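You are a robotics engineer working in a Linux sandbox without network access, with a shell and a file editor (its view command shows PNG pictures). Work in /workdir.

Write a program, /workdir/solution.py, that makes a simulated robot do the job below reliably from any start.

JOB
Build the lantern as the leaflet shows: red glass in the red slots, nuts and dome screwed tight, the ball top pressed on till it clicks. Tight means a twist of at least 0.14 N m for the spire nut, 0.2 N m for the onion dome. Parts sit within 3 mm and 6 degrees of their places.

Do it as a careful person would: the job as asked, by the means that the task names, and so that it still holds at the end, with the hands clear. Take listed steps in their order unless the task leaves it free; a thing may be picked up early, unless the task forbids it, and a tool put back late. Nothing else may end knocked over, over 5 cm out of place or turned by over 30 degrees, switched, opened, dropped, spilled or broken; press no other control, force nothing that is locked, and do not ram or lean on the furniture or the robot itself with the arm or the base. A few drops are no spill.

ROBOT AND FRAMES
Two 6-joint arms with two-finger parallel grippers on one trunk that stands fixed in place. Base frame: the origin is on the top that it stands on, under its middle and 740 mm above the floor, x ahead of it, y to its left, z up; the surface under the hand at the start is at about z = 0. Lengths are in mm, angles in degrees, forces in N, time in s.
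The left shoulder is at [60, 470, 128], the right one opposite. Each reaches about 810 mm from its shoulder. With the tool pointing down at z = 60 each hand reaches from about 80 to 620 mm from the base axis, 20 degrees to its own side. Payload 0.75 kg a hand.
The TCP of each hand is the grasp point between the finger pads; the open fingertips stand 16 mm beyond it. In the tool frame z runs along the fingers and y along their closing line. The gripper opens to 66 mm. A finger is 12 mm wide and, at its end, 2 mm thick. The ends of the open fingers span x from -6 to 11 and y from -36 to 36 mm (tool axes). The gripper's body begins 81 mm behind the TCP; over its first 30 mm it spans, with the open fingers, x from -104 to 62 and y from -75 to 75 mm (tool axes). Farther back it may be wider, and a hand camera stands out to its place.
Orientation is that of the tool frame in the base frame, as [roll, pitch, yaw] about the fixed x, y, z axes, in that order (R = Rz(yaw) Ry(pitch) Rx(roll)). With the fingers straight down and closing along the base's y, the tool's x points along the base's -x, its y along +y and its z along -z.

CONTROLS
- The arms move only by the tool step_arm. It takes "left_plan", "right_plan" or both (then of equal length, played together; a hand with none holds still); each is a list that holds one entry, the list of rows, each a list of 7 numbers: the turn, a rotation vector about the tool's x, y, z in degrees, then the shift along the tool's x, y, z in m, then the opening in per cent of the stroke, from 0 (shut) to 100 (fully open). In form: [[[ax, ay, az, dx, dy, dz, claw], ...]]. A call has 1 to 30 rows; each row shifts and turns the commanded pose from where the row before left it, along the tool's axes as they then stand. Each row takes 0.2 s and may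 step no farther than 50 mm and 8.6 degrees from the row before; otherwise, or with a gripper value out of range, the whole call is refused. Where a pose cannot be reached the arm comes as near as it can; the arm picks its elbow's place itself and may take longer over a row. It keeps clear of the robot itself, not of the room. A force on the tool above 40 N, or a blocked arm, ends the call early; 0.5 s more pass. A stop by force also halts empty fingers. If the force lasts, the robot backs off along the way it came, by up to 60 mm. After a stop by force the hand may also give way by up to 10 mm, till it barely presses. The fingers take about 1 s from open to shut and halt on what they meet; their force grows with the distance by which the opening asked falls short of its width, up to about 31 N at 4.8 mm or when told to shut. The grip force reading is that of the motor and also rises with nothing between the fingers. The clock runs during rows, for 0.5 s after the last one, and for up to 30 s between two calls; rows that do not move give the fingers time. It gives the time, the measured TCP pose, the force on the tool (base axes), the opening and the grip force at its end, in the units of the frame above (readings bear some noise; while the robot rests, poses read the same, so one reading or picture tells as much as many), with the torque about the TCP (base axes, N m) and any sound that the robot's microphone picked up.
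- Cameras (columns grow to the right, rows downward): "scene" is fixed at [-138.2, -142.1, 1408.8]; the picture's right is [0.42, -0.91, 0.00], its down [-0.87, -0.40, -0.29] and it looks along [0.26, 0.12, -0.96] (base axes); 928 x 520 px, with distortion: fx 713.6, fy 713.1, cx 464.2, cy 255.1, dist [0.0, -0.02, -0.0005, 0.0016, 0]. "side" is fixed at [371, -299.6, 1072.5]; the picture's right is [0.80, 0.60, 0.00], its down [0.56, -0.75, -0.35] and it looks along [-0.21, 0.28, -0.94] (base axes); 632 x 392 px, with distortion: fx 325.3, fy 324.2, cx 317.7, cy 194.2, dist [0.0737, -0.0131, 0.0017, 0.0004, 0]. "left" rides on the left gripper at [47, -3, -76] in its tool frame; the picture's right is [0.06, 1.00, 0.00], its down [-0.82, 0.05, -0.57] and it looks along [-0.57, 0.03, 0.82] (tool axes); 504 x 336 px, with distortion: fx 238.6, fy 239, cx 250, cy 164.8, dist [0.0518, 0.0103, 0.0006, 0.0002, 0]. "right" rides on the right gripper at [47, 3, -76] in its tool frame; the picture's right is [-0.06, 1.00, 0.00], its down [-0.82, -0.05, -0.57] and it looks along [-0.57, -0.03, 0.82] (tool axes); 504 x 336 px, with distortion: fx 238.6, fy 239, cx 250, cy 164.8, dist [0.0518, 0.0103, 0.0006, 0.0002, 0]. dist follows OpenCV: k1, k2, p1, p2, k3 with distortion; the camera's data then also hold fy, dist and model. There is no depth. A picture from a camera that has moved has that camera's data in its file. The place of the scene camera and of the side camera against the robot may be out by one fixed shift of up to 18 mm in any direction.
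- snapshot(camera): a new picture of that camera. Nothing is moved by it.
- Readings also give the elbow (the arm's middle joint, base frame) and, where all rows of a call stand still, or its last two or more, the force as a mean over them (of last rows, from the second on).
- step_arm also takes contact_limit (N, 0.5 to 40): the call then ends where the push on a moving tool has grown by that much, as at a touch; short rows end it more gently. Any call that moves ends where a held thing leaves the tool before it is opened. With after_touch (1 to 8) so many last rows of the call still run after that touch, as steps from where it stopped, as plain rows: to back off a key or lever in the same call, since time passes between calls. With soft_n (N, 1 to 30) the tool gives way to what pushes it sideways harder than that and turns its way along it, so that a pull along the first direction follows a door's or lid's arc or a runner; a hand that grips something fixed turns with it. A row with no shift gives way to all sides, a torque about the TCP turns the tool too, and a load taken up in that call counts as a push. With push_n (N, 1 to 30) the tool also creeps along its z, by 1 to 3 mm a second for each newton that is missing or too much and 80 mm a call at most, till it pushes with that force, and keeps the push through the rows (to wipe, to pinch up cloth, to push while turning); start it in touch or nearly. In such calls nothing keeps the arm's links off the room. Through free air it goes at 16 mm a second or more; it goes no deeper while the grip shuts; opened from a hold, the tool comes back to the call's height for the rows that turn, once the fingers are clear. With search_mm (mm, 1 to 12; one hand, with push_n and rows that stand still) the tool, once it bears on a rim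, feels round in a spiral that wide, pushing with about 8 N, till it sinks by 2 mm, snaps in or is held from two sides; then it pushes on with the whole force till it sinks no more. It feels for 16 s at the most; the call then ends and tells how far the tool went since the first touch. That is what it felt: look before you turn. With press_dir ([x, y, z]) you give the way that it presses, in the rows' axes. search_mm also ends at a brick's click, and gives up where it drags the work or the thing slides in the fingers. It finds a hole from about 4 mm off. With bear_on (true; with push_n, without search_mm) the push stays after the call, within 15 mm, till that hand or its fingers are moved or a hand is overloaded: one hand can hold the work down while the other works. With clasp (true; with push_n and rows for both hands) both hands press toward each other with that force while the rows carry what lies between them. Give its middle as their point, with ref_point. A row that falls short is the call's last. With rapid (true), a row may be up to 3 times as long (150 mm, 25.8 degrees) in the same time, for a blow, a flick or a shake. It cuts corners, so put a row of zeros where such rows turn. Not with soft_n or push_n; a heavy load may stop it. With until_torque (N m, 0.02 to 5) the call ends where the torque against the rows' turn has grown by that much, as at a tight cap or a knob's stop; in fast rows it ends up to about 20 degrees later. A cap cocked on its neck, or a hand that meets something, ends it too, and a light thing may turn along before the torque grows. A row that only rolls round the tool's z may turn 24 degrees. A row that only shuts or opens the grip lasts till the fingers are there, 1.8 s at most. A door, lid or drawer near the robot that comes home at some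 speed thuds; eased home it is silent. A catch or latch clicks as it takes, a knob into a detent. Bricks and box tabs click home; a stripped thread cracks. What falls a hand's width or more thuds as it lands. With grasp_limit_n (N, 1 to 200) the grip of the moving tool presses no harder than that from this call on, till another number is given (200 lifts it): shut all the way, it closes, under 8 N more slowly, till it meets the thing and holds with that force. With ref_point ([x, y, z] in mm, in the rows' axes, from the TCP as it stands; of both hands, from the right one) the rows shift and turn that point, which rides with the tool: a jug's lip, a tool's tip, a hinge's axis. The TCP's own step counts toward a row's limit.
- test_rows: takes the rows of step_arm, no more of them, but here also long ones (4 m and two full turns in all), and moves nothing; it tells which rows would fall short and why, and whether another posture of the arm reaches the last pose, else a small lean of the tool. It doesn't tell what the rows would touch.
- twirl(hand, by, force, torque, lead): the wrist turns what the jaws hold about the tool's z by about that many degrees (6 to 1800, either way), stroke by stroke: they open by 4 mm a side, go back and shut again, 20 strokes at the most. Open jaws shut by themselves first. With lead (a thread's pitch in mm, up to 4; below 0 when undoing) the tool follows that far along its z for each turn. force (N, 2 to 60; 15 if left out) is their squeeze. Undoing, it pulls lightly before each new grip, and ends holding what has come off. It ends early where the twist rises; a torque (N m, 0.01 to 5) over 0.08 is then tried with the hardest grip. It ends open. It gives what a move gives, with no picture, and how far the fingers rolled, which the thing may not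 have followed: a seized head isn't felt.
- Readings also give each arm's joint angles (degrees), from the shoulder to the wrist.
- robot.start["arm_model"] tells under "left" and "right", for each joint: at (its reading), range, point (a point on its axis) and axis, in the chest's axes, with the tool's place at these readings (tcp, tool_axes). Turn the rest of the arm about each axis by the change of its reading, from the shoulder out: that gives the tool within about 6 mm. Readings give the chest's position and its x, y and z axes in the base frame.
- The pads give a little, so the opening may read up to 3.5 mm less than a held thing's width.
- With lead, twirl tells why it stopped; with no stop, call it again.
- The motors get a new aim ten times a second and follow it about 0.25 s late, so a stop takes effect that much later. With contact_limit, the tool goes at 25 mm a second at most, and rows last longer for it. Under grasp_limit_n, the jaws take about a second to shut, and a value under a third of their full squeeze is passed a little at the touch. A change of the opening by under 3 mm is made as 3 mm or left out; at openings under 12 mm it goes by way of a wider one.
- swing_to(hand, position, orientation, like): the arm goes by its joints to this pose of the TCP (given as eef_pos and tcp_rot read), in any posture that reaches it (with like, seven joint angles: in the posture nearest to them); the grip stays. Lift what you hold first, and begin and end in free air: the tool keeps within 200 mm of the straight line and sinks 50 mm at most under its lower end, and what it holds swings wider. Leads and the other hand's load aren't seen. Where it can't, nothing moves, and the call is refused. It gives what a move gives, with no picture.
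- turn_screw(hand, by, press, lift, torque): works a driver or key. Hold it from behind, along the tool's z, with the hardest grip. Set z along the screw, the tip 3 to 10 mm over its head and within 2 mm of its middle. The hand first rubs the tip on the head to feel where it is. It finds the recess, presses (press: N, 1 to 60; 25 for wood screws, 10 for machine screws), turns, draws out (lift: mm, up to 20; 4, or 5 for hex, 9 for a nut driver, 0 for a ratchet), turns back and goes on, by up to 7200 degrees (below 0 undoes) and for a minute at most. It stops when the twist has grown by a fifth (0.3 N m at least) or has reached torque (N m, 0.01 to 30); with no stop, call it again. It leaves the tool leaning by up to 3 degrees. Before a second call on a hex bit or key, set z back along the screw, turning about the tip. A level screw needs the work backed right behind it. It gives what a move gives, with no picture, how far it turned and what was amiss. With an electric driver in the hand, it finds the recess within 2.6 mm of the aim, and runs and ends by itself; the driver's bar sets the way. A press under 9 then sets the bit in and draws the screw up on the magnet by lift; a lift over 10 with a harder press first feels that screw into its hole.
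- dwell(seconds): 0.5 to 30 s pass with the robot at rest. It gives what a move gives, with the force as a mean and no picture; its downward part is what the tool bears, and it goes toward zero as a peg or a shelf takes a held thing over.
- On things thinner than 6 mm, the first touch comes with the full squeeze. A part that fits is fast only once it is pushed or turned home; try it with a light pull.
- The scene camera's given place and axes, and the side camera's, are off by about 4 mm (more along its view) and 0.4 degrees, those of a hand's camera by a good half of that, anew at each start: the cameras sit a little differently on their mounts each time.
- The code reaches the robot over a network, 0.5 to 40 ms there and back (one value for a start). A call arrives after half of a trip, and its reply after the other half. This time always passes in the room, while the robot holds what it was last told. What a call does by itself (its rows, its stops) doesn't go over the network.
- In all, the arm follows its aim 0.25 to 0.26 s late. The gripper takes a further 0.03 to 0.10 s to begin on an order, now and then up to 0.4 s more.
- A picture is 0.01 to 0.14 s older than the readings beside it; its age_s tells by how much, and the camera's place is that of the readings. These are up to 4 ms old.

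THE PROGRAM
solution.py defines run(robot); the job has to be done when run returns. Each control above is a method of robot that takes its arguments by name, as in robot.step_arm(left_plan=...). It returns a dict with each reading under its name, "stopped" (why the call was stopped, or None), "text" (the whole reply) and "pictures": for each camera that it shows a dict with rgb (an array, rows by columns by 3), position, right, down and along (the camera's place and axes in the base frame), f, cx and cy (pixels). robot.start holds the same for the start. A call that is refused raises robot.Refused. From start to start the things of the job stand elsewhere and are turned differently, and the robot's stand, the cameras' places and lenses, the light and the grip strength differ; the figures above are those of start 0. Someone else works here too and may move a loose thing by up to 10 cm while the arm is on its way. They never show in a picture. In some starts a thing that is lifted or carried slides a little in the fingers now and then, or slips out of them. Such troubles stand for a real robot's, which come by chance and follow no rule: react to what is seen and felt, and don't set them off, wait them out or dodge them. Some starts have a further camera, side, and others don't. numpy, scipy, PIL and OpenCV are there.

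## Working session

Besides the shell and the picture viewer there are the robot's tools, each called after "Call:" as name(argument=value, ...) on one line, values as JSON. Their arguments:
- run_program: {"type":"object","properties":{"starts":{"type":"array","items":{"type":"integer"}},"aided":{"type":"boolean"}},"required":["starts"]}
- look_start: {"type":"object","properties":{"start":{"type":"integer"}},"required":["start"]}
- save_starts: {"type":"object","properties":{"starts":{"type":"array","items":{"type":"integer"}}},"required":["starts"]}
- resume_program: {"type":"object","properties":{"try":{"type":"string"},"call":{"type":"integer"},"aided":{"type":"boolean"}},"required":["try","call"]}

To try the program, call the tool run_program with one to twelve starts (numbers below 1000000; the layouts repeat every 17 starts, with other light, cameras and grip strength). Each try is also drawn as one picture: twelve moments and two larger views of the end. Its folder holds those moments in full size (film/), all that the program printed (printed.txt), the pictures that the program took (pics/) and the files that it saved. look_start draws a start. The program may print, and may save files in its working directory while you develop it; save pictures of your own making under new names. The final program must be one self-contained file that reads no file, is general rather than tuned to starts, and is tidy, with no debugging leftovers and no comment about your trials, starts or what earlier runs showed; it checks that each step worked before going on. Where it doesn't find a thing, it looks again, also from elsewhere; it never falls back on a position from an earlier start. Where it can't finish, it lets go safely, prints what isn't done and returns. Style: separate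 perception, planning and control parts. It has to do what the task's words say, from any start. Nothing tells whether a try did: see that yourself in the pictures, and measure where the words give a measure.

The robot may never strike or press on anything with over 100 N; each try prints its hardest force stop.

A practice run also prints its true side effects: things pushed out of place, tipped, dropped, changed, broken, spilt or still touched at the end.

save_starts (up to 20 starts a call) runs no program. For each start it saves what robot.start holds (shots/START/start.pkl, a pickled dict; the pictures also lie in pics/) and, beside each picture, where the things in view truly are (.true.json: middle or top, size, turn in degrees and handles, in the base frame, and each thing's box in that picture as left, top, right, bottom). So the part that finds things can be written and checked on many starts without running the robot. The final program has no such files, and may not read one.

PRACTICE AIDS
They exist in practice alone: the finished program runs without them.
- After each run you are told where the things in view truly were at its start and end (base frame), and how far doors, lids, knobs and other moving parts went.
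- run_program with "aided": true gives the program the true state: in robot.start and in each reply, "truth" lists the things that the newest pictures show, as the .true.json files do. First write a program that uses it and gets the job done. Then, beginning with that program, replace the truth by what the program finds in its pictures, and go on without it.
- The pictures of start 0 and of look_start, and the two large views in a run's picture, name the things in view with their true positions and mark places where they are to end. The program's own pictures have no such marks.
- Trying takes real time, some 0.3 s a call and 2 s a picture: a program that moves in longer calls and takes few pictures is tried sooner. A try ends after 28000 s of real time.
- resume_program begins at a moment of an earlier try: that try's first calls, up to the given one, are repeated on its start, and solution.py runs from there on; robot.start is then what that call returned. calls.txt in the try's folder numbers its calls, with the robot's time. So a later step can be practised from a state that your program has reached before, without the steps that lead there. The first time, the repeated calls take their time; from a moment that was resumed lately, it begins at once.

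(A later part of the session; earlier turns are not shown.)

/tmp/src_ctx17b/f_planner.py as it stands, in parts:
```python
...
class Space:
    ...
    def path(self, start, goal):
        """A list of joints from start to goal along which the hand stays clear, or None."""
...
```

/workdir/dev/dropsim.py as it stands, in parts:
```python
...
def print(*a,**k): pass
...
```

```bash
cd /workdir && cat dev/mont.py | head -30; python3 - <<'E'
import cv2,glob,numpy as np,os
def mont(files,out,cols=4,s=0.78):
    ims=[]
    for f in files:
        im=cv2.imread(f); im=cv2.resize(im,None,fx=s,fy=s,interpolation=cv2.INTER_AREA)
        cv2.putText(im,os.path.basename(f)[:-4],(3,14),0,0.5,(0,255,0),1); ims.append(im)
    while len(ims)%cols: ims.append(np.zeros_like(ims[0]))
    cv2.imwrite(out,np.vstack([np.hstack(ims[i:i+cols]) for i in range(0,len(ims),cols)]))
fs=sorted(glob.glob('runs/051_start147/pics/*_right.png'))
fs=[f for f in fs if int(os.path.basename(f).split('_')[0])>=400]
print(len(fs)); mont(fs[:16],'/tmp/m147.png')
E
```

```text
import sys,cv2,numpy as np
def mont(ims,cols,scale=1.0,out='/tmp/a.png'):
    ims=[np.dstack([i]*3) if i.ndim==2 else i for i in ims]
    ims=[cv2.resize(i,None,fx=scale,fy=scale,interpolation=cv2.INTER_CUBIC if scale>1 else cv2.INTER_AREA) for i in ims]
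    h=max(i.shape[0] for i in ims);w=max(i.shape[1] for i in ims)
    rows=-(-len(ims)//cols)
    M=np.zeros((rows*h,cols*w,3),np.uint8)
    for k,i in enumerate(ims):
        M[k//cols*h:k//cols*h+i.shape[0],k%cols*w:k%cols*w+i.shape[1]]=i
    cv2.imwrite(out,M)
if __name__=='__main__':
    ims=[]
    for f in sys.argv[3:]:
        i=cv2.imread(f); cv2.putText(i,f.split('/')[-1][:-4],(3,12),0,0.4,(0,255,0),1); ims.append(i)
    mont(ims,int(sys.argv[1]),float(sys.argv[2]))
17
```

View /tmp/m147.png

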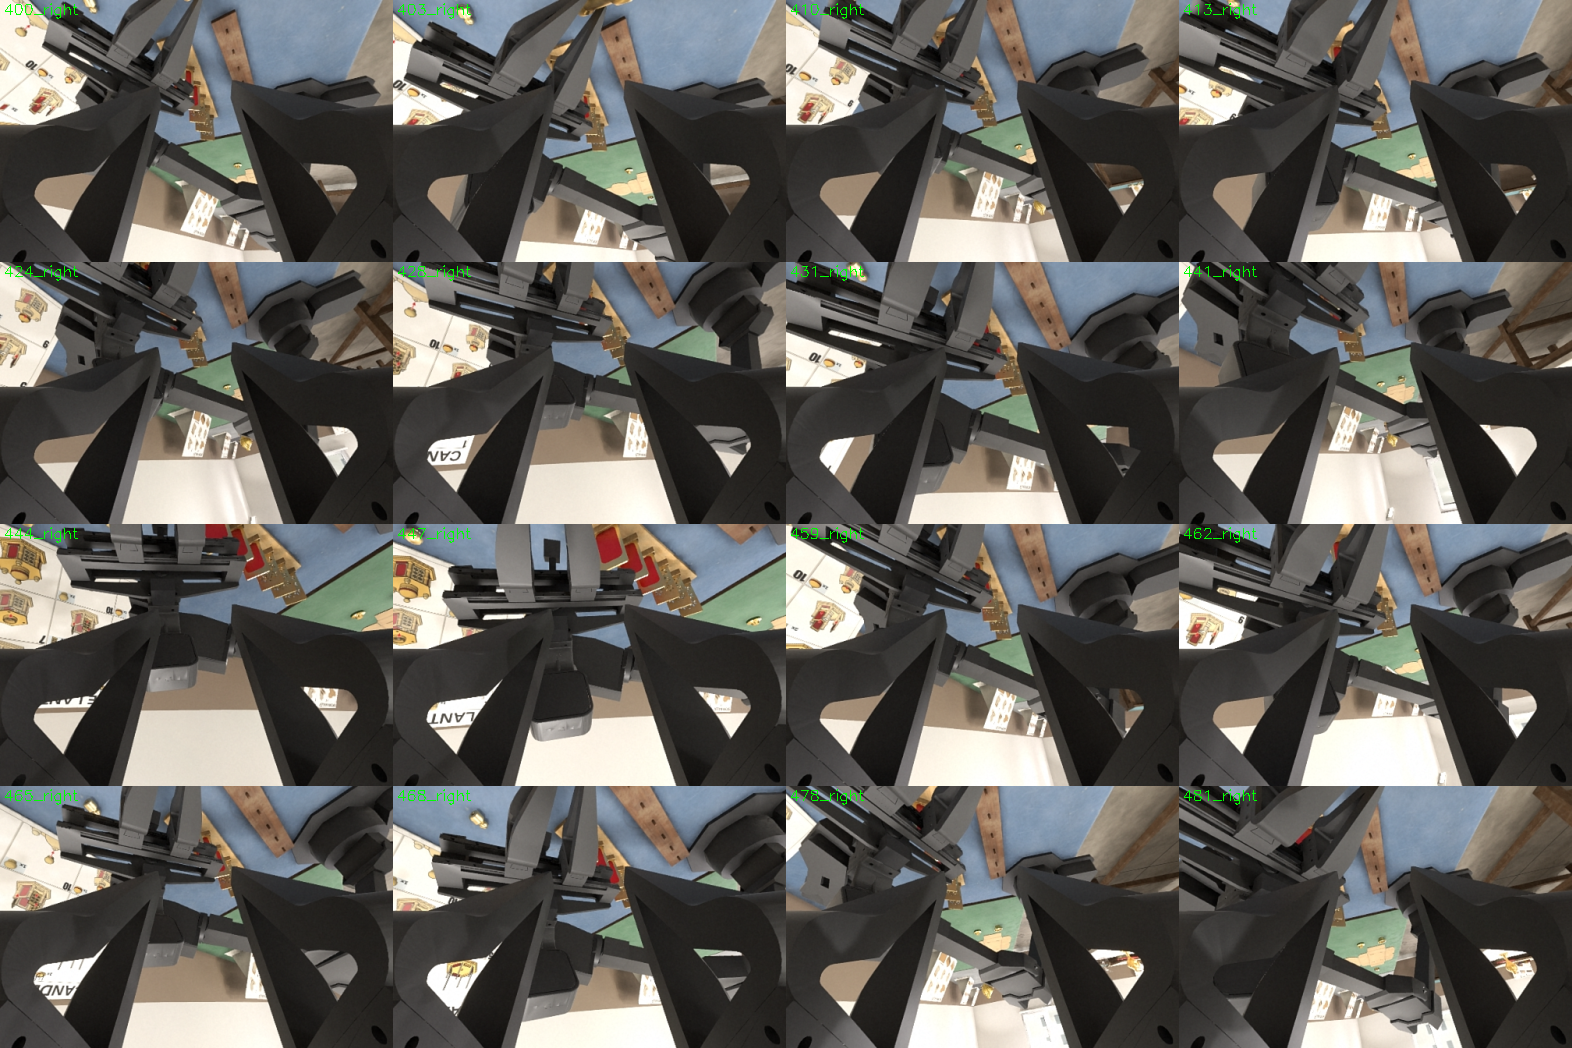

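```bash
cd /workdir && python3 - <<'E'
import cv2,glob,numpy as np,os
def mont(files,out,cols=4,s=0.78):
    ims=[]
    for f in files:
        im=cv2.imread(f); im=cv2.resize(im,None,fx=s,fy=s,interpolation=cv2.INTER_AREA)
        cv2.putText(im,os.path.basename(f)[:-4],(3,14),0,0.5,(0,255,0),1); ims.append(im)
    while len(ims)%cols: ims.append(np.zeros_like(ims[0]))
    cv2.imwrite(out,np.vstack([np.hstack(ims[i:i+cols]) for i in range(0,len(ims),cols)]))
fs=sorted(glob.glob('runs/051_start147/pics/*_left.png'))
fs=[f for f in fs if int(os.path.basename(f).split('_')[0])>=351]
print(len(fs)); mont(fs[:16],'/tmp/m147.png')
E
wc -l src/*.py; cat src/h_lookout.py
```

```text
15
   255 src/a_geometry.py
   134 src/b_parts.py
   212 src/c_tracker.py
   266 src/d_world.py
   321 src/e_search.py
   498 src/f_planner.py
   218 src/g_control.py
   322 src/h_lookout.py
   290 src/i_handling.py
   130 src/j_fastening.py
   218 src/z_job.py
  2864 total

# ======================================================================================
# Skills: looking
# ======================================================================================

SCAN = [(70, 370, 270, 15, 0), (68, 320, 300, -10, 0), (62, 255, 265, -20, 0), (10, 220, 265, -15, 0),
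        (12, 330, 300, -8, 0), (12, 370, 270, 20, 0), (42, 380, 270, 10, 0), (60, 365, 255, 10, 150)]
LEAST_MATCH, LEAST_LIKENESS = 0.26, 1.08


def seat_play(kind):
    """By how much a part may be off its place while it sits there; a panel can lean in its slot."""
    return (1, 0.5, 1.5, 2.5, 0.5, 0.2) if kind is PANEL else (1, 1, 1.5, 0.7, 0.7, 0.5)


def strays(part):
    """Covariances for a panel that may have gone down beside its slot and turned there; none for other parts."""
    return [np.diag([2, 6, 0.5, 3, 1, yaw]) ** 2 for yaw in (2, 12) if part.kind is PANEL]


def is_astray(world, part, place):
    """Whether a part is a panel whose foot stands beside its slot."""
    return part.kind is PANEL and abs((inverse(place.pose(world)) @ world.pose(part))[1, 3]) > 2.7


class Lookout:
    """Finds things with the hand cameras and keeps the world up to date."""

    def __init__(self, robot):
        self.world = World(robot.start)
        self.arms = [Arm(robot, self.world, side) for side in ("left", "right")]
        for arm in self.arms:
            arm.resync()

    def park(self, arm):
        if np.abs(arm.hand.q - PARKED).max() > 12:
            arm.travel(arm.kinematics.forward(PARKED), still=0)

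    def use(self, arm):
        """Gets the other arm out of this one's way, unless that holds something."""
        for other in self.arms:
            if other is not arm and not self.world.children(other.hand):
                self.park(other)
        return arm

    def observe(self, view, thing, *spreads, mover=None):
        """Fits a thing to a view and tells how well it matches, or 0; where it does, the world is updated.

        The spreads are covariances of moves that it, or the mover that it stands on, may have made; the likelier ones first.
        """
        best, merit, moved = None, -np.inf, None
        lever = adjoint(self.world.relative(mover or thing, thing))
        for spread in spreads or [np.zeros((6, 6))]:
            fit = self.world.fit(view, thing, lever @ spread @ lever.T)
            if fit and fit.cost < 30 and fit.match - 0.004 * fit.cost > merit + 0.05 + 2 / fit.count:
                best, merit, moved = fit, fit.match - 0.004 * fit.cost, spread
        trace_fit(self.world, view, thing, best, [s is moved for s in spreads])
        if best is None or best.match < LEAST_MATCH:
            return 0.0
        self.world.loosen(mover or thing, moved)
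        self.world.absorb(view, thing, best)
        return best.match

    @staticmethod
    def go(arm, T):
        """Brings an empty hand to a pose; tells whether it got there."""
        try:
            arm.travel(T, FULL_OPENING)
        except Failure as failure:
            print(f"Trouble: {failure}.")
            return False
        return True

    def look_from(self, arm, T):
        """A list with the view from a tool pose, or an empty one where the arm doesn't get there."""
        return [arm.view()] if T is not None and self.go(arm, T) else []

    def scan(self, swing=0.0):
        """Pictures of the whole table from high above."""
        views = []
        for arm in self.arms:
            if self.world.children(arm.hand):
                continue
            self.use(arm)
            foot, inward = arm.kinematics.shoulder * (1, 1, 0), -np.sign(arm.kinematics.shoulder[1])
            for direction, radius, height, tilt, roll in SCAN:
                direction, roll = inward * (direction + swing), inward * (roll + swing)
                views += self.look_from(arm, pose(foot + polar(radius, direction, height)) @ pointing(direction, tilt, roll))
        return views

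    def eyes(self, views):
        return [self.world.pose(view.hand.camera, view)[:3, 3] for view in views]

    def close_views(self, point, distance, slants, without=(), radius=12.0):
        """Pictures from several sides of what is within a radius of a point."""
        views = []
        nearest = sorted(self.arms, key=lambda a: np.linalg.norm(a.kinematics.shoulder - point) + 80 * self.is_parked(a))
        arm = self.use(next(a for a in nearest if not self.world.children(a.hand)))
        space = Space(self.world, arm.hand, FULL_OPENING)
        for slant in slants:
            options = (viewpoint(space, point, distance * k, slant, self.eyes(views), without, radius=radius)
                       for k in (1, 1.3, 1.7, 2.2))
            views += self.look_from(arm, next((T for T in options if T is not None), None))
        return views

    def post_watcher(self, holder, point, sweep, unlike):
        """Brings the other arm to where it sees a point under the holder from the side; returns it, or None."""
        arm = next(arm for arm in self.arms if arm is not holder)
        space = Space(self.world, arm.hand, FULL_OPENING, sweep=sweep)
        for distance in (175, 215, 270, 340):
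            T = viewpoint(space, point, distance, 52, unlike, self.world.children(holder.hand))
            if T is not None and self.go(arm, T):
                return arm
        return None

    @staticmethod
    def is_parked(arm):
        return np.abs(arm.hand.q - PARKED).max() < 12

    def find_base(self, base, views):
        """Finds the base in single views, as the arms' errors are not known yet."""
        candidates = [(score, view, T) for view in views
                      for score, T in Survey(self.world, [view], TABLE_AREA, 5).candidates(BASE, BASE.shape, 2)]
        rough, fits = np.diag([5, 5, 8, 2, 2, 3]) ** 2, []
        for score, view, T in sorted(candidates, key=lambda c: -c[0])[:12]:
            self.world.put(base, None, T, np.zeros(6))
            fit = locate(view.picture, BASE.shape, self.world.relative(base, view.hand.camera, view), rough,
                         self.world.in_view(view, [base]))
            trace("base candidate", score, T[:2, 3], fit and fit.match, fit and fit.count)
            if fit and fit.match > LEAST_MATCH:
                fits.append((fit.match * min(fit.count, 500) ** 0.3, view, T, fit))
        base.lost = True
        if fits:
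            _, view, T, fit = max(fits, key=lambda f: f[0])
            self.world.put(base, None, T, level_spread(T, 25, 5, lean=0.05))
            self.world.absorb(view, base, fit)
        return not base.lost

    def find_surroundings(self, leaflet, views):
        """Notes the leaflet and the walls, which the arms have to keep clear of."""
        leaflet.lost = True
        score, T = Survey(self.world, views, TABLE_AREA, 5).candidates(LEAFLET, LEAFLET.shape)[0]
        trace("leaflet", score, T[:2, 3], heading(T[:, 0]))
        if score > 0.3:
            self.world.put(leaflet, None, T, np.zeros(6))

    def calibrate(self, arm, base):
        """Learns a hand's errors from pictures of the base at many angles."""
        self.use(arm)
        views, way = [], 1 if arm.hand.q[5] < 0 else -1
        for roll, distance, slant in ((0, 260, 15), (-55, 220, 35), (-110, 230, 10), (-160, 220, 30),
                                      (-30, 200, 45), (50, 230, 5), (110, 210, 40), (160, 230, 15)):
            centre = carry(self.world.pose(base), (0, 0, 45))
            space = Space(self.world, arm.hand, FULL_OPENING)
            T = viewpoint(space, centre, distance, slant, self.eyes(views), [base], way * roll)
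            views += [view for view in self.look_from(arm, T) if self.observe(view, base)]
        return views

    def find_first(self, base, leaflet):
        """Finds the base and calibrates both hands on it; returns the views from above and those of the base."""
        for swing in (0, 8, -8):
            base.lost = True
            views = self.scan(swing)
            if self.find_base(base, views):
                self.find_surroundings(leaflet, views)
                close = [self.calibrate(arm, base) for arm in self.arms[::-1]]
                if min(map(len, close)) >= 4:
                    close = sum(close, [])
                    self.resolve_sixth_turn(base, close[::3])
                    self.find_surroundings(leaflet, views + close)
                    return views, close
        raise DeadEnd("can't make out the base")

    def resolve_sixth_turn(self, thing, views):
        gain = sixth_turn_gain(self.world, views, thing)
        trace("sixth turn gain", thing.kind.name, gain)
        if gain > 0:
            T = self.world.pose(thing) @ turn(2, 60)
            self.world.put(thing, None, T, level_spread(T, 2, 1, lean=0.05))
            for view in views:
                self.observe(view, thing)

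    def settle_on(self, thing, T, views):
        """Puts a found thing into the world and fits it to the views that show it best; without a match it stays lost."""
        big, shape = is_big(thing.kind.shape), self.world.assembly(thing)
        known = thing.rest[:2, 3].any() and self.world.children(thing)
        if known:
            change = heading(T[:, 0]) - heading(thing.rest[:, 0])
            T = T @ turn(2, wrap(change, 60 if thing.kind is BASE else 180) - change)
        self.world.put(thing, None, T, level_spread(T, 4 if big else 2, 2 if big else 10))
        shown = [view for view in views if overlap(self.world, view, shape, T, [thing, *self.world.children(thing)])]
        shown.sort(key=lambda view: np.linalg.norm(self.world.relative(thing, view.hand.camera, view)[:3, 3]))
        seen = [view for view in shown[:4] if self.observe(view, thing)]
        thing.lost = not seen
        if seen and thing.kind.period == 120 and not known:
            self.resolve_sixth_turn(thing, seen)

    def discover_big(self, things, views, area):
        """Finds lost big things, the plainest first, so that no two are taken for one."""
        things = list(things)
        while things:
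            survey = Survey(self.world, views, area, 4)
            score, T, thing = max(((*survey.candidates(t.kind, t.kind.shape)[0], t) for t in things), key=lambda c: c[0])
            trace("big", thing.kind.name, score, T[:2, 3])
            if score > 0.55:
                self.settle_on(thing, T, views)
            things.remove(thing)

    def identify(self, point, things, views):
        """Which of some lost small things the views show near a point, if any; it is put into the world.

        Kinds that aren't lost compete at a handicap. Where two guesses are nearly as good, more views decide.
        """
        kinds = {**dict.fromkeys((SOCKET, CANDLE, NUT, DOME, BALL), 0.1), **{thing.kind: 0.0 for thing in things}}
        guesses = guesses_near(self.world, views, point, kinds)
        if len(guesses) > 1 and LEAST_LIKENESS < guesses[0][0] < guesses[1][0] + 0.12:
            views = views + self.close_views(point, 165, (52, 52, 5), radius=25)
            guesses = guesses_near(self.world, views, point, kinds)
        score, T, kind = guesses[0] if guesses else (0, None, None)
        thing = next((thing for thing in things if thing.kind is kind), None)
        if not thing or score < LEAST_LIKENESS:
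            return None
        self.world.put(thing, None, T, level_spread(T, 1, 4))
        for view in views:
            self.observe(view, thing)
        return thing

    def discover_small(self, things, views, area):
        """Looks closely at the patches that may be lost small things; returns those at which none was found."""
        patches, empty = [patch for patch in Survey(self.world, views, area, 2.5).patches() if patch[0] > 0.25], []
        trace("patches", [(round(float(s), 2), *p[:2].round()) for s, p in patches])
        while patches and any(thing.lost for thing in things):
            here = min(self.arms, key=self.is_parked).tool[:3, 3]
            patches.sort(key=lambda patch: np.linalg.norm(patch[1] - here) if patch[0] > 0.8 else 2000 / patch[0])
            _, point = patches.pop(0)
            close = self.close_views(point, 165, (20, 42))
            if not close or not self.identify(point, [thing for thing in things if thing.lost], close):
                empty.append(point)
        return empty

    def discover_long(self, thing, views, area):
        """Looks closely at what may be a lost long part, however it lies or leans."""
        world, kind, last_seen = self.world, thing.kind, thing.rest
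        nearby = on_the_table(world, last_seen[:2, 3] + [(-110,), (110,)])
        guesses = Hunt(world, views, kind, nearby).candidates()[:1] + Hunt(world, views, kind, area).candidates()[:2]
        for score, T in guesses:
            trace("hunt", kind.name, score, carry(T, kind.shape.centre), T[:3, 2])
            if score < 0.04 * np.prod(np.sort(kind.shape.high - kind.shape.low)[1:]):
                continue
            middle = carry(T, kind.shape.centre)
            close = self.close_views(middle, 200, (5, 35, 35), radius=45)
            for score, T in Hunt(world, close, kind, (middle[:2] - 70, middle[:2] + 70)).candidates()[:1]:
                world.put(thing, None, T, (1.5, 1.5, 1.5, 2, 2, 3 * (kind is PANEL)))
                match = np.median([self.observe(view, thing) for view in close[::-1]])
                shares = [overlap(world, view, kind.shape, world.pose(thing), [thing]) for view in close]
                trace_hunt(world, thing, score, match, shares)
                if match > 0.37 and min((share for share in shares if share is not None), default=1) > 0.45:
                    flat = laid_flat(kind, world.pose(thing))
                    if flat is not None:
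                        world.put(thing, None, flat, level_spread(flat, 1, 1))
                    return
                world.lose(thing)
                thing.rest = last_seen

    def lost(self):
        return [thing for thing in self.world.things if thing.lost and thing.kind is not LEAFLET]

    def review(self, views):
        """Checks the things on the table in new views; one that isn't where they should show it is lost."""
        for thing in self.world.present():
            if thing.parent is not None or thing.kind is LEAFLET:
                continue
            T = self.world.pose(thing)
            if is_big(thing.kind.shape):
                moves = [level_spread(T, shift, yaw, 0, 0) for shift, yaw in ((0.3, 0.2), (5, 3))]
                shown = itertools.islice((view for view in views if self.world.shows(view, thing)), 4)
                signs = [self.observe(view, thing, *moves) > 0 for view in shown]
            else:
                shares = [overlap(self.world, view, thing.kind.shape, T, [thing]) for view in views]
                signs = [share > 0.3 for share in shares if share is not None]
            trace("review", thing.kind.name, signs)
            if len(signs) > 1 and not any(signs) and thing.kind is not BASE:
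                self.world.lose(thing)

    def discover(self, views, area=TABLE_AREA):
        """Finds what it can of the lost things in some views; returns spots that are worth another look."""
        area = on_the_table(self.world, area)
        self.review(views)
        self.discover_big([thing for thing in self.lost() if is_big(thing.kind.shape)], views, area)
        for thing in self.lost():
            if thing.kind.is_long:
                self.discover_long(thing, views, area)
        small = [thing for thing in self.lost() if not is_big(thing.kind.shape) and not thing.kind.is_long]
        return self.discover_small(small, views, area) if small else []

    def look_round(self, point):
        views = self.close_views(point * (1, 1, 0), 300, (10, 25, 25), radius=70)
        self.discover(views, (point[:2] - 300, point[:2] + 300))

    def find(self, places=()):
        """Finds all lost things: round the places where they were last seen, else anywhere on the table."""
        last_seen, others = list(places), []
        for swing in (8, -8, 0):
            for point in (last_seen + others)[:3]:
                if self.lost():
                    self.look_round(point)
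            if not self.lost():
                return
            others = self.discover(self.scan(swing))
        if self.lost():
            raise DeadEnd("can't find: " + ", ".join(thing.kind.name for thing in self.lost()))

    def views_of(self, shape, T, without=()):
        return self.close_views(carry(T, shape.centre), 150 + shape.radius, (20, 35), without, min(shape.radius, 40))

    def confirm(self, thing, views=None):
        """Whether pictures from nearby, these or new ones, show a thing where it is believed to be."""
        T = self.world.pose(thing)
        views = self.views_of(thing.kind.shape, T, [thing, *self.world.children(thing)]) if views is None else views
        for view in views if strays(thing) else ():
            self.observe(view, thing, np.zeros((6, 6)), *strays(thing))
        return np.mean([self.observe(view, thing, level_spread(T, 1, 1)) for view in views] or 0) > 0.45
```

View /tmp/m147.png

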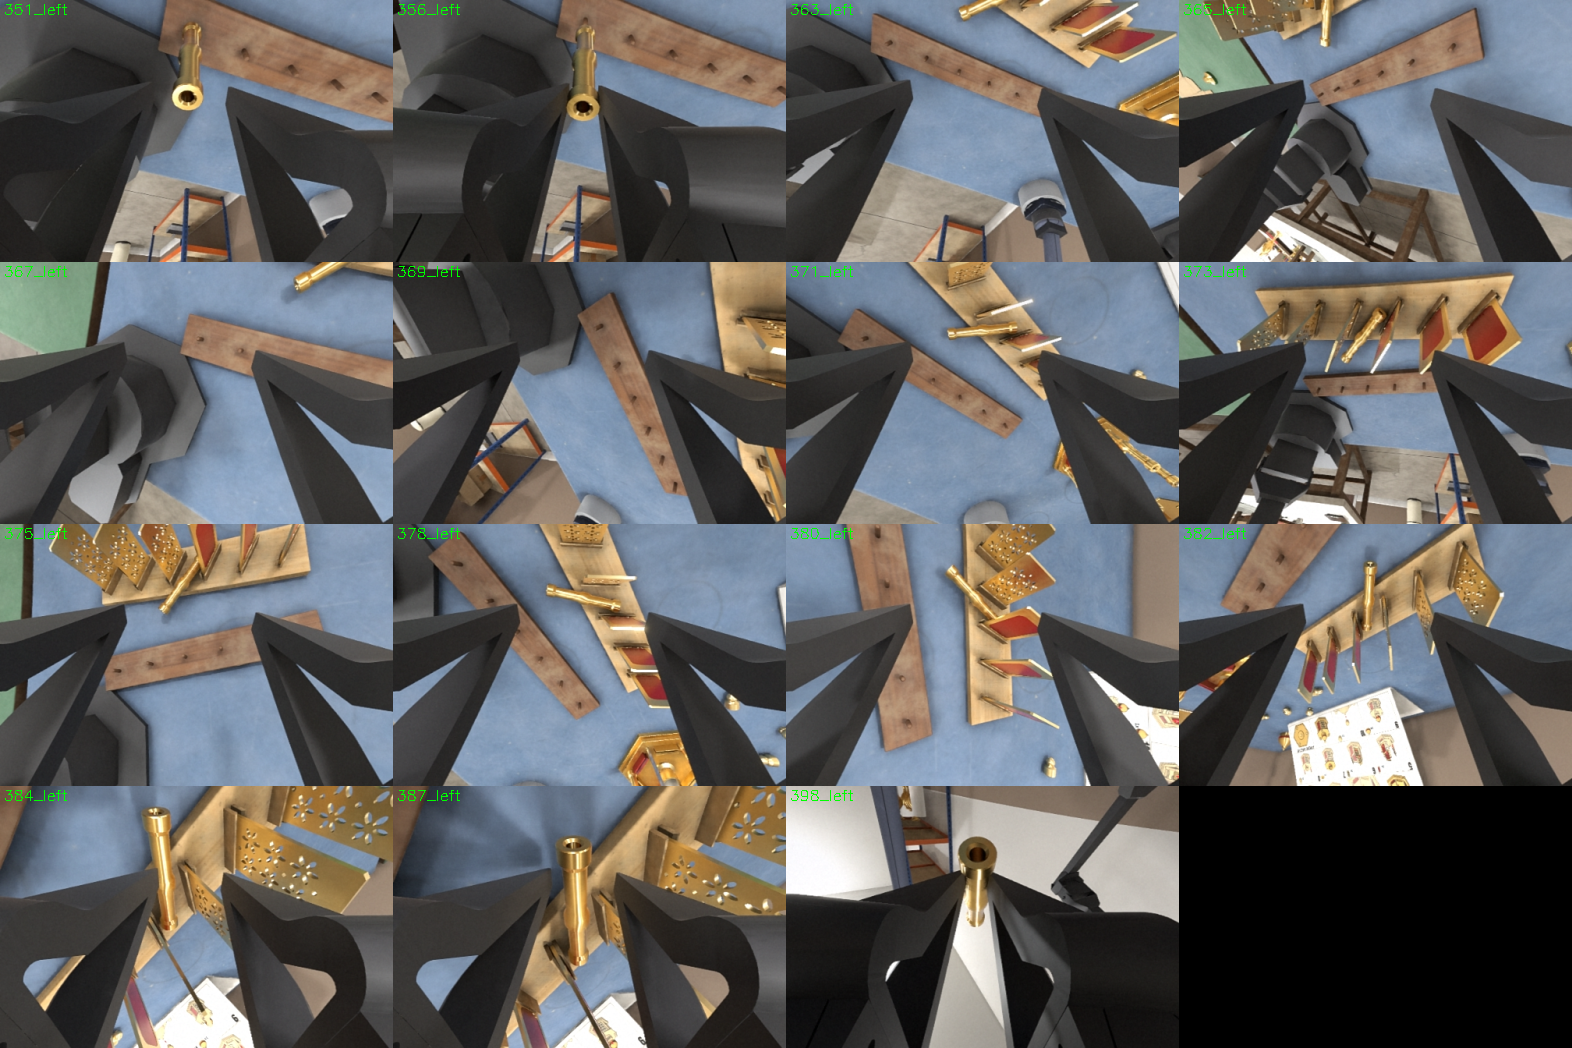

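```bash
cd /workdir && cat src/i_handling.py
```

```text
# ======================================================================================
# Skills: handling
# ======================================================================================

class Missing(Failure):
    """A thing is not where it was believed to be."""

    def __init__(self, thing, where):
        super().__init__(f"the {thing.kind.name} is not {where}")
        self.thing = thing


class Handler:
    """Takes parts and fits them, checking each stage."""

    def __init__(self, lookout):
        self.lookout, self.world = lookout, lookout.world
        self.watcher, self.watched_from, self.stuck = None, [], []

    def arm_of(self, hand):
        return next(arm for arm in self.lookout.arms if arm.hand is hand)

    def observe_host(self, view, host, without=()):
        """Measures the rack or the lantern that a part stands on or is to go on; tells how well it matches."""
        root = root_of(host)
        if root is None:
            return 0.0
        moves = [level_spread(self.world.pose(root), shift, yaw, 0, 0) for shift, yaw in ((0.15, 0.08), (3, 3))]
        tops = [t for t in self.world.present(without) if t.kind in (ROOF, DOME) and root in lineage(t)]
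        for top in tops:
            self.world.loosen(top, (0.1, 0.1, 0, 0, 0, 0.05))
        match = max(self.lookout.observe(view, thing, *moves, mover=root) for thing in [root, *tops])
        if root.kind is BASE and match < 0.35 and any(self.world.shows(view, t) for t in [root, *tops]):
            raise Missing(root, "where it was")
        return match

    def observe_loose(self, view, part):
        """Measures a part that is about to be taken; tells how well its host matches."""
        match, T = self.observe_host(view, part.parent), self.world.pose(part)
        spreads = [level_spread(T, 0.7, 0.1 if isinstance(part.parent, Thing) else 1.0, 0.1, 0.3)]
        if not isinstance(part.parent, Thing):
            spreads.append(level_spread(T, 5, 5, 3, 3) if part.parent else level_spread(T, 5, 12, 0.1, 0.3))
        if not self.lookout.observe(view, part, *spreads):
            raise Missing(part, "where it was")
        return match

    @staticmethod
    def grip_spread(part, sigmas):
        """The covariance of a held part that may shift and turn about the grip, with sigmas in the tool's axes.

        The pads leave a flat part less freedom than a round one, and the roof can turn between them.
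        """
        freedom = {PANEL: (1, 1, 1, 0.3, 0.6, 1), ROOF: (1, 1, 1, 1, 1, 6)}.get(part.kind, 1)
        about = adjoint(pose((0, 0, part.grip.height), part.rest[:3, :3].T))
        return about @ np.diag(np.square(np.multiply(sigmas, freedom))) @ about.T

    def attach(self, part, hand):
        """Notes a part as held: the fingers have centred it and lined it up."""
        T = self.world.relative(part, hand)
        grip_point, z, y = carry(T, (0, 0, part.grip.height)), unit(T[:3, 2] * (1, 0, 1)), np.array([0, 1.0, 0])
        lined_up = pose(grip_point * (1, 0, 1), np.array([np.cross(y, z), y, z]).T)
        yaw = heading(T[:3, 0] @ lined_up[:3, :3])
        T = lined_up @ planar(0, 0, yaw - wrap(yaw, 90) * (part.kind is PANEL), -part.grip.height)
        self.world.put(part, hand, T, np.zeros(6))
        self.world.loosen(part, self.grip_spread(part, (0.7, 0.3, 0.7, 0.5, 1.0, 0.3)))

    @staticmethod
    def holds(arm, grip):
        return arm.opening == 0 and max(grip.width - 4, 0.3) < arm.hand.width < grip.width + min(3, 0.25 * grip.width)

    def check_width(self, arm, part):
        if not self.holds(arm, part.grip):
            raise Missing(part, f"in the {arm.side} hand")

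    def take(self, arm, part, move):
        """Takes a part from where it rests, or from the other hand."""
        way = part.place.way(self.world) if part.place else [-35 * DOWN]
        pad = carry(inverse(move.hold), (0, 0, move.grip.height))
        arm.sounds = ""
        arm.hand.failed_grasps.append(self.world.pose(part) @ move.hold)
        arm.travel(lifted(self.world.pose(part) @ move.hold, HOVER), move.grip.opening)
        self.observe_loose(arm.view(), part)
        arm.settle(self.world.pose(part) @ move.hold, pad, (18, 8))
        host_match = self.observe_loose(arm.view(), part)
        if not arm.settle(self.world.pose(part) @ move.hold, pad, (4, 0.5), (1.0, 1.2, 2.0)):
            raise Failure(f"the {arm.side} hand doesn't get down to the {part.kind.name}")
        on_table = part.kind is PANEL and tip_heights(self.world.pose(part) @ move.hold, move.grip.opening).min() < 1.5
        for depth in (1, 2, 3, 4) if on_table else ():
            trace("press", depth, arm.support, arm.lag, tip_heights(self.world.pose(arm.hand), move.grip.opening))
            if arm.support < 10:
                arm.lower(lifted(self.world.pose(part) @ move.hold, -depth), pad)
        arm.grip(0)
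        trace("gripped", part.kind.name, arm.hand.width, arm.reply[arm.side + "_grip_force"], arm.reply[arm.side + "_force"])
        if not self.holds(arm, move.grip):
            raise Missing(part, f"between the {arm.side} fingers")
        arm.hand.failed_grasps.pop()
        giver, source, old_grip, part.grip = part.parent, part.place, part.grip, move.grip
        self.attach(part, arm.hand)
        if isinstance(giver, Hand):
            self.withdraw(self.arm_of(giver), old_grip)
            self.lookout.use(arm)
        else:
            arm.shift(way)
        trace("lifted", arm.hand.width, self.world.pose(part)[:3, 3])
        self.check_width(arm, part)
        if isinstance(giver, Thing) and giver.kind in (COLUMN_RACK, PANEL_RACK):
            self.check_rack_stays(arm, part, source, host_match)

    def check_rack_stays(self, arm, part, source, match):
        """Puts a part back if its rack, which matched this well, has come up with it."""
        view, rack = arm.view(), source.host
        fit = self.world.fit(view, rack, level_spread(self.world.pose(rack), 2, 1.5, 0, 0))
        trace("rack after lift", match, fit and fit.match, fit and fit.count)
        if fit and fit.count > 80 and fit.match < 0.6 * match and self.stuck.count(part) < 3:
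            self.stuck.append(part)
            arm.shift([(source.pose(self.world) - self.world.pose(part))[:3, 3]], 30)
            self.world.put(part, rack, source.rest, seat_play(part.kind))
            part.place = source
            raise Failure(f"the {rack.kind.name} has come up with the {part.kind.name}")

    def drag(self, arm, part, move):
        """Drags a fallen part along under the fingertips, and looks where it has got to."""
        arm.travel(lifted(self.world.pose(part) @ move.hold, HOVER), move.opening)
        self.observe_loose(arm.view(), part)
        arm.settle(self.world.pose(part) @ move.hold, np.array([0, 0, FINGERTIP]), (18, 8, 4, 1.5))
        arm.push(4, move.shift)
        arm.rise(HOVER)
        self.world.put(part, None, move.seat, np.zeros(6))
        self.lookout.find([self.world.lose(part)])

    def offer(self, arm, part, move):
        """Holds a part upright in the air, for the other hand to take."""
        arm.travel(move.seat @ move.hold)
        self.check_width(arm, part)
        self.lookout.observe(arm.view(), part, *self.slides(part))
        trace("offered", self.world.pose(part)[:3, 3], self.world.pose(part)[:3, 2], arm.hand.q)
        part.place = move.place

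    @staticmethod
    def withdraw(arm, grip):
        arm.release(grip)
        arm.shift([-HOVER * arm.tool[:3, 2]])

    def slides(self, part):
        """The covariances of a small and of a big slide of a held part; a column may also hang askew."""
        askew = [(2, 1, 2, 2, 3, 0.3)] if part.kind is COLUMN else []
        return [self.grip_spread(part, s) for s in [(0.4, 0.05, 0.7, 0.1, 1.2, 0.08), (2.5, 0.1, 4, 0.3, 6, 0.4), *askew]]

    def check_held(self, arm, part, host):
        """Measures how a part sits in the fingers, and the host that it is to go on."""
        self.check_width(arm, part)
        slides = self.slides(part)[:None if host else 1]
        if self.watcher:
            view, afresh = self.watcher.view(), self.grip_spread(part, (0.4, 0.4, 0.4, 0.8, 0.8, 0))
            self.observe_host(view, host)
            if self.lookout.observe(view, part, *[slide + afresh for slide in slides]):
                slides = []
        view = arm.view()
        self.observe_host(view, host)
        self.lookout.observe(view, part, *slides)
        trace("held", arm.hand.width, self.world.x[part.index])

    def watch(self, arm, place):
        """Has the other arm watch a part's entry, from a new side and across the way that the part can swing."""
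        point, swing = carry(place.pose(self.world), (0, 0, place.entry + 8)), unit(np.cross(arm.tool[:3, 1], DOWN))
        unlike = [point + swing - DOWN, point - swing - DOWN, *self.watched_from]
        self.watcher = self.lookout.post_watcher(arm, point, place.entry + 25, unlike)
        if self.watcher:
            self.watched_from.append(self.world.pose(self.watcher.hand.camera)[:3, 3])
        trace("watcher", self.watcher and self.watched_from[-1] - point, swing)

    def tool_for(self, arm, part, move, shift=(0, 0, 0)):
        """The tool pose that puts a held part on its seat, and the part's foot in the tool frame."""
        held = self.world.relative(part, arm.hand)
        return pose(shift) @ self.world.pose(move.place.host) @ move.seat @ inverse(held), held[:3, 3]

    def height_over(self, part, move):
        return (self.world.pose(part) - self.world.pose(move.place.host) @ move.seat)[2, 3]

    def align(self, arm, part, move, shift=(0, 0, 0)):
        """Holds a part just over the height where it starts to enter its place."""
        entry = move.place.entry
        arm.settle(*self.tool_for(arm, part, move, shift), [entry + 12])
        self.check_held(arm, part, move.place.host)
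        arm.settle(*self.tool_for(arm, part, move, shift), (entry + 8.5, entry + 5.5, entry + 3),
                   (0.6, 2.5, 0.4 if part.kind is ROOF else 1.5))

    def sink(self, arm, part, move, height, shift=(0, 0, 0), speed=20.0):
        """Commands a held part down to a height over its seat and tells which it has reached."""
        T, foot = self.tool_for(arm, part, move, shift)
        arm.lower(lifted(T, height), foot, speed)
        self.check_width(arm, part)
        trace("sink", height, "reached", self.height_over(part, move), arm.error(lifted(T, height), foot), arm.reply[arm.side + "_force"])
        return self.height_over(part, move)

    def bring(self, arm, part, move):
        """Carries a held part to its place and stops over it."""
        way, space = move.place.way(self.world), Space(self.world, arm.hand, arm.hand.width)
        hovers = [self.tool_for(arm, part, move, way[-1] + depth * DOWN)[0] for depth in (0, 6, 12)]
        arm.travel(next((T for T in hovers if space.joints(T) is not None), hovers[0]), still=0)
        if len(way) > 1:
            arm.settle(*self.tool_for(arm, part, move, way[1]), (8, 4))
            self.check_held(arm, part, move.place.host)
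            arm.settle(*self.tool_for(arm, part, move, way[1]), [2])

    def enter(self, arm, part, move, shift):
        """Lowers a held part onto its place; tells whether it went in rather than coming down on a rim."""
        entry, stop = move.place.entry, move.place.stop
        self.align(arm, part, move, shift)
        inside = max(entry - 4, 0.55 * entry + 0.45 * stop)
        height = self.sink(arm, part, move, entry - 6, shift)
        if inside < height < (entry - 1.5 if part.kind.is_long else np.inf):
            height = self.sink(arm, part, move, entry - 10, shift)
        return height < inside

    def slide_home(self, arm, part, move):
        """Lowers a guided part to its stop, rocking it where it binds; tells whether it got there.

        Parts that fit loosely settle the last bit by their weight.
        """
        stop, loose = move.place.stop, part.kind in (SOCKET, CANDLE, COLUMN, PANEL)
        slack = 0.4 * min(move.place.entry, 40) if loose else 1.5
        heights = np.arange(move.place.entry - 26, 4, -18)
        for radius in (1.5, 3.0):
            heights = heights[heights < self.height_over(part, move)]
            T, _ = self.tool_for(arm, part, move)
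            if not len(heights) or arm.settle(T, np.zeros(3), heights):
                self.sink(arm, part, move, stop - (2 if part.kind.is_long else 4))
            if self.height_over(part, move) < stop + slack:
                return True
            middle = arm.command
            arm.play([pose(polar(radius, 60 * k)) @ middle for k in range(7)] + [middle])
            trace("rocked", radius, self.height_over(part, move))
        self.check_held(arm, part, move.place.host)
        return self.height_over(part, move) < stop + slack + 1

    def insert(self, arm, part, move):
        """Puts a held part into its place and keeps hold of it; where it doesn't go in, it is lifted and aimed anew."""
        place, self.watcher, self.watched_from = move.place, None, []
        self.bring(arm, part, move)
        if place.host is None:
            self.align(arm, part, move)
            self.sink(arm, part, move, -2)
            return
        foot_unseen = abs(self.world.relative(part, arm.hand)[0, 3]) > 36
        for k, radius in enumerate((0, 0, 1.2, 1.2, 0, 1.8, 1.8, 2.4, 2.4)):
            if k % 3 == 1 or (k == 0 and foot_unseen):
                self.watch(arm, place)
            across = (-1) ** k * place.pose(self.world)[:3, 1] if part.kind is PANEL else polar(1, 137.5 * k)
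            if self.enter(arm, part, move, radius * across) and self.slide_home(arm, part, move):
                if part.kind is PANEL:
                    self.observe_host(arm.view(), place.host)
                    trace("across", (inverse(place.pose(self.world)) @ self.world.pose(part))[:3, 3])
                if not is_astray(self.world, part, place):
                    return
            arm.rise(place.entry + 14 - self.height_over(part, move))
        raise Failure(f"the {part.kind.name} doesn't go into its place")

    def note_placed(self, part, move):
        place, rest = move.place, move.place.rest
        if is_upright(rest):
            rest = planar(*rest[:2, 3], heading(move.seat[:, 0]), rest[2, 3] + place.stop)
        self.world.put(part, place.host, rest, seat_play(part.kind) if place.host else level_spread(rest, 2.5, 8))
        part.place = place

    def let_go(self, arm, part):
        arm.release(part.grip)
        arm.rise(HOVER)

    def set_down(self, arm, part):
        """Rests a held part on a free spot of the table and lets go of it."""
        T = plan_set_down(self.world, part, arm.hand)
        arm.travel(lifted(T, HOVER))
        arm.settle(T, np.zeros(3), (18, 8, 3, 0))
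        self.world.put(part, None, self.world.pose(part), (2, 2, 2, 2, 2, 2))
        self.let_go(arm, part)

    def check_placed(self, arm, part):
        """Looks at a part that has been let go; at a panel from aside, where it shows whether its foot is in the slot."""
        if part.place.aside.any():
            arm.shift([3.5 * self.world.pose(part.parent)[:3, :3] @ part.place.aside])
        view = arm.view()
        self.observe_host(view, part.parent, [part])
        match = self.lookout.observe(view, part, np.zeros((6, 6)), *strays(part))
        if not match or (part.kind is PANEL and (match < 0.5 or is_astray(self.world, part, part.place))):
            raise Missing(part, "where it was put")
        if part.kind is BALL:
            self.lookout.find([self.world.lose(part)])
        trace("placed", part.kind.name, self.world.x[part.index])
```

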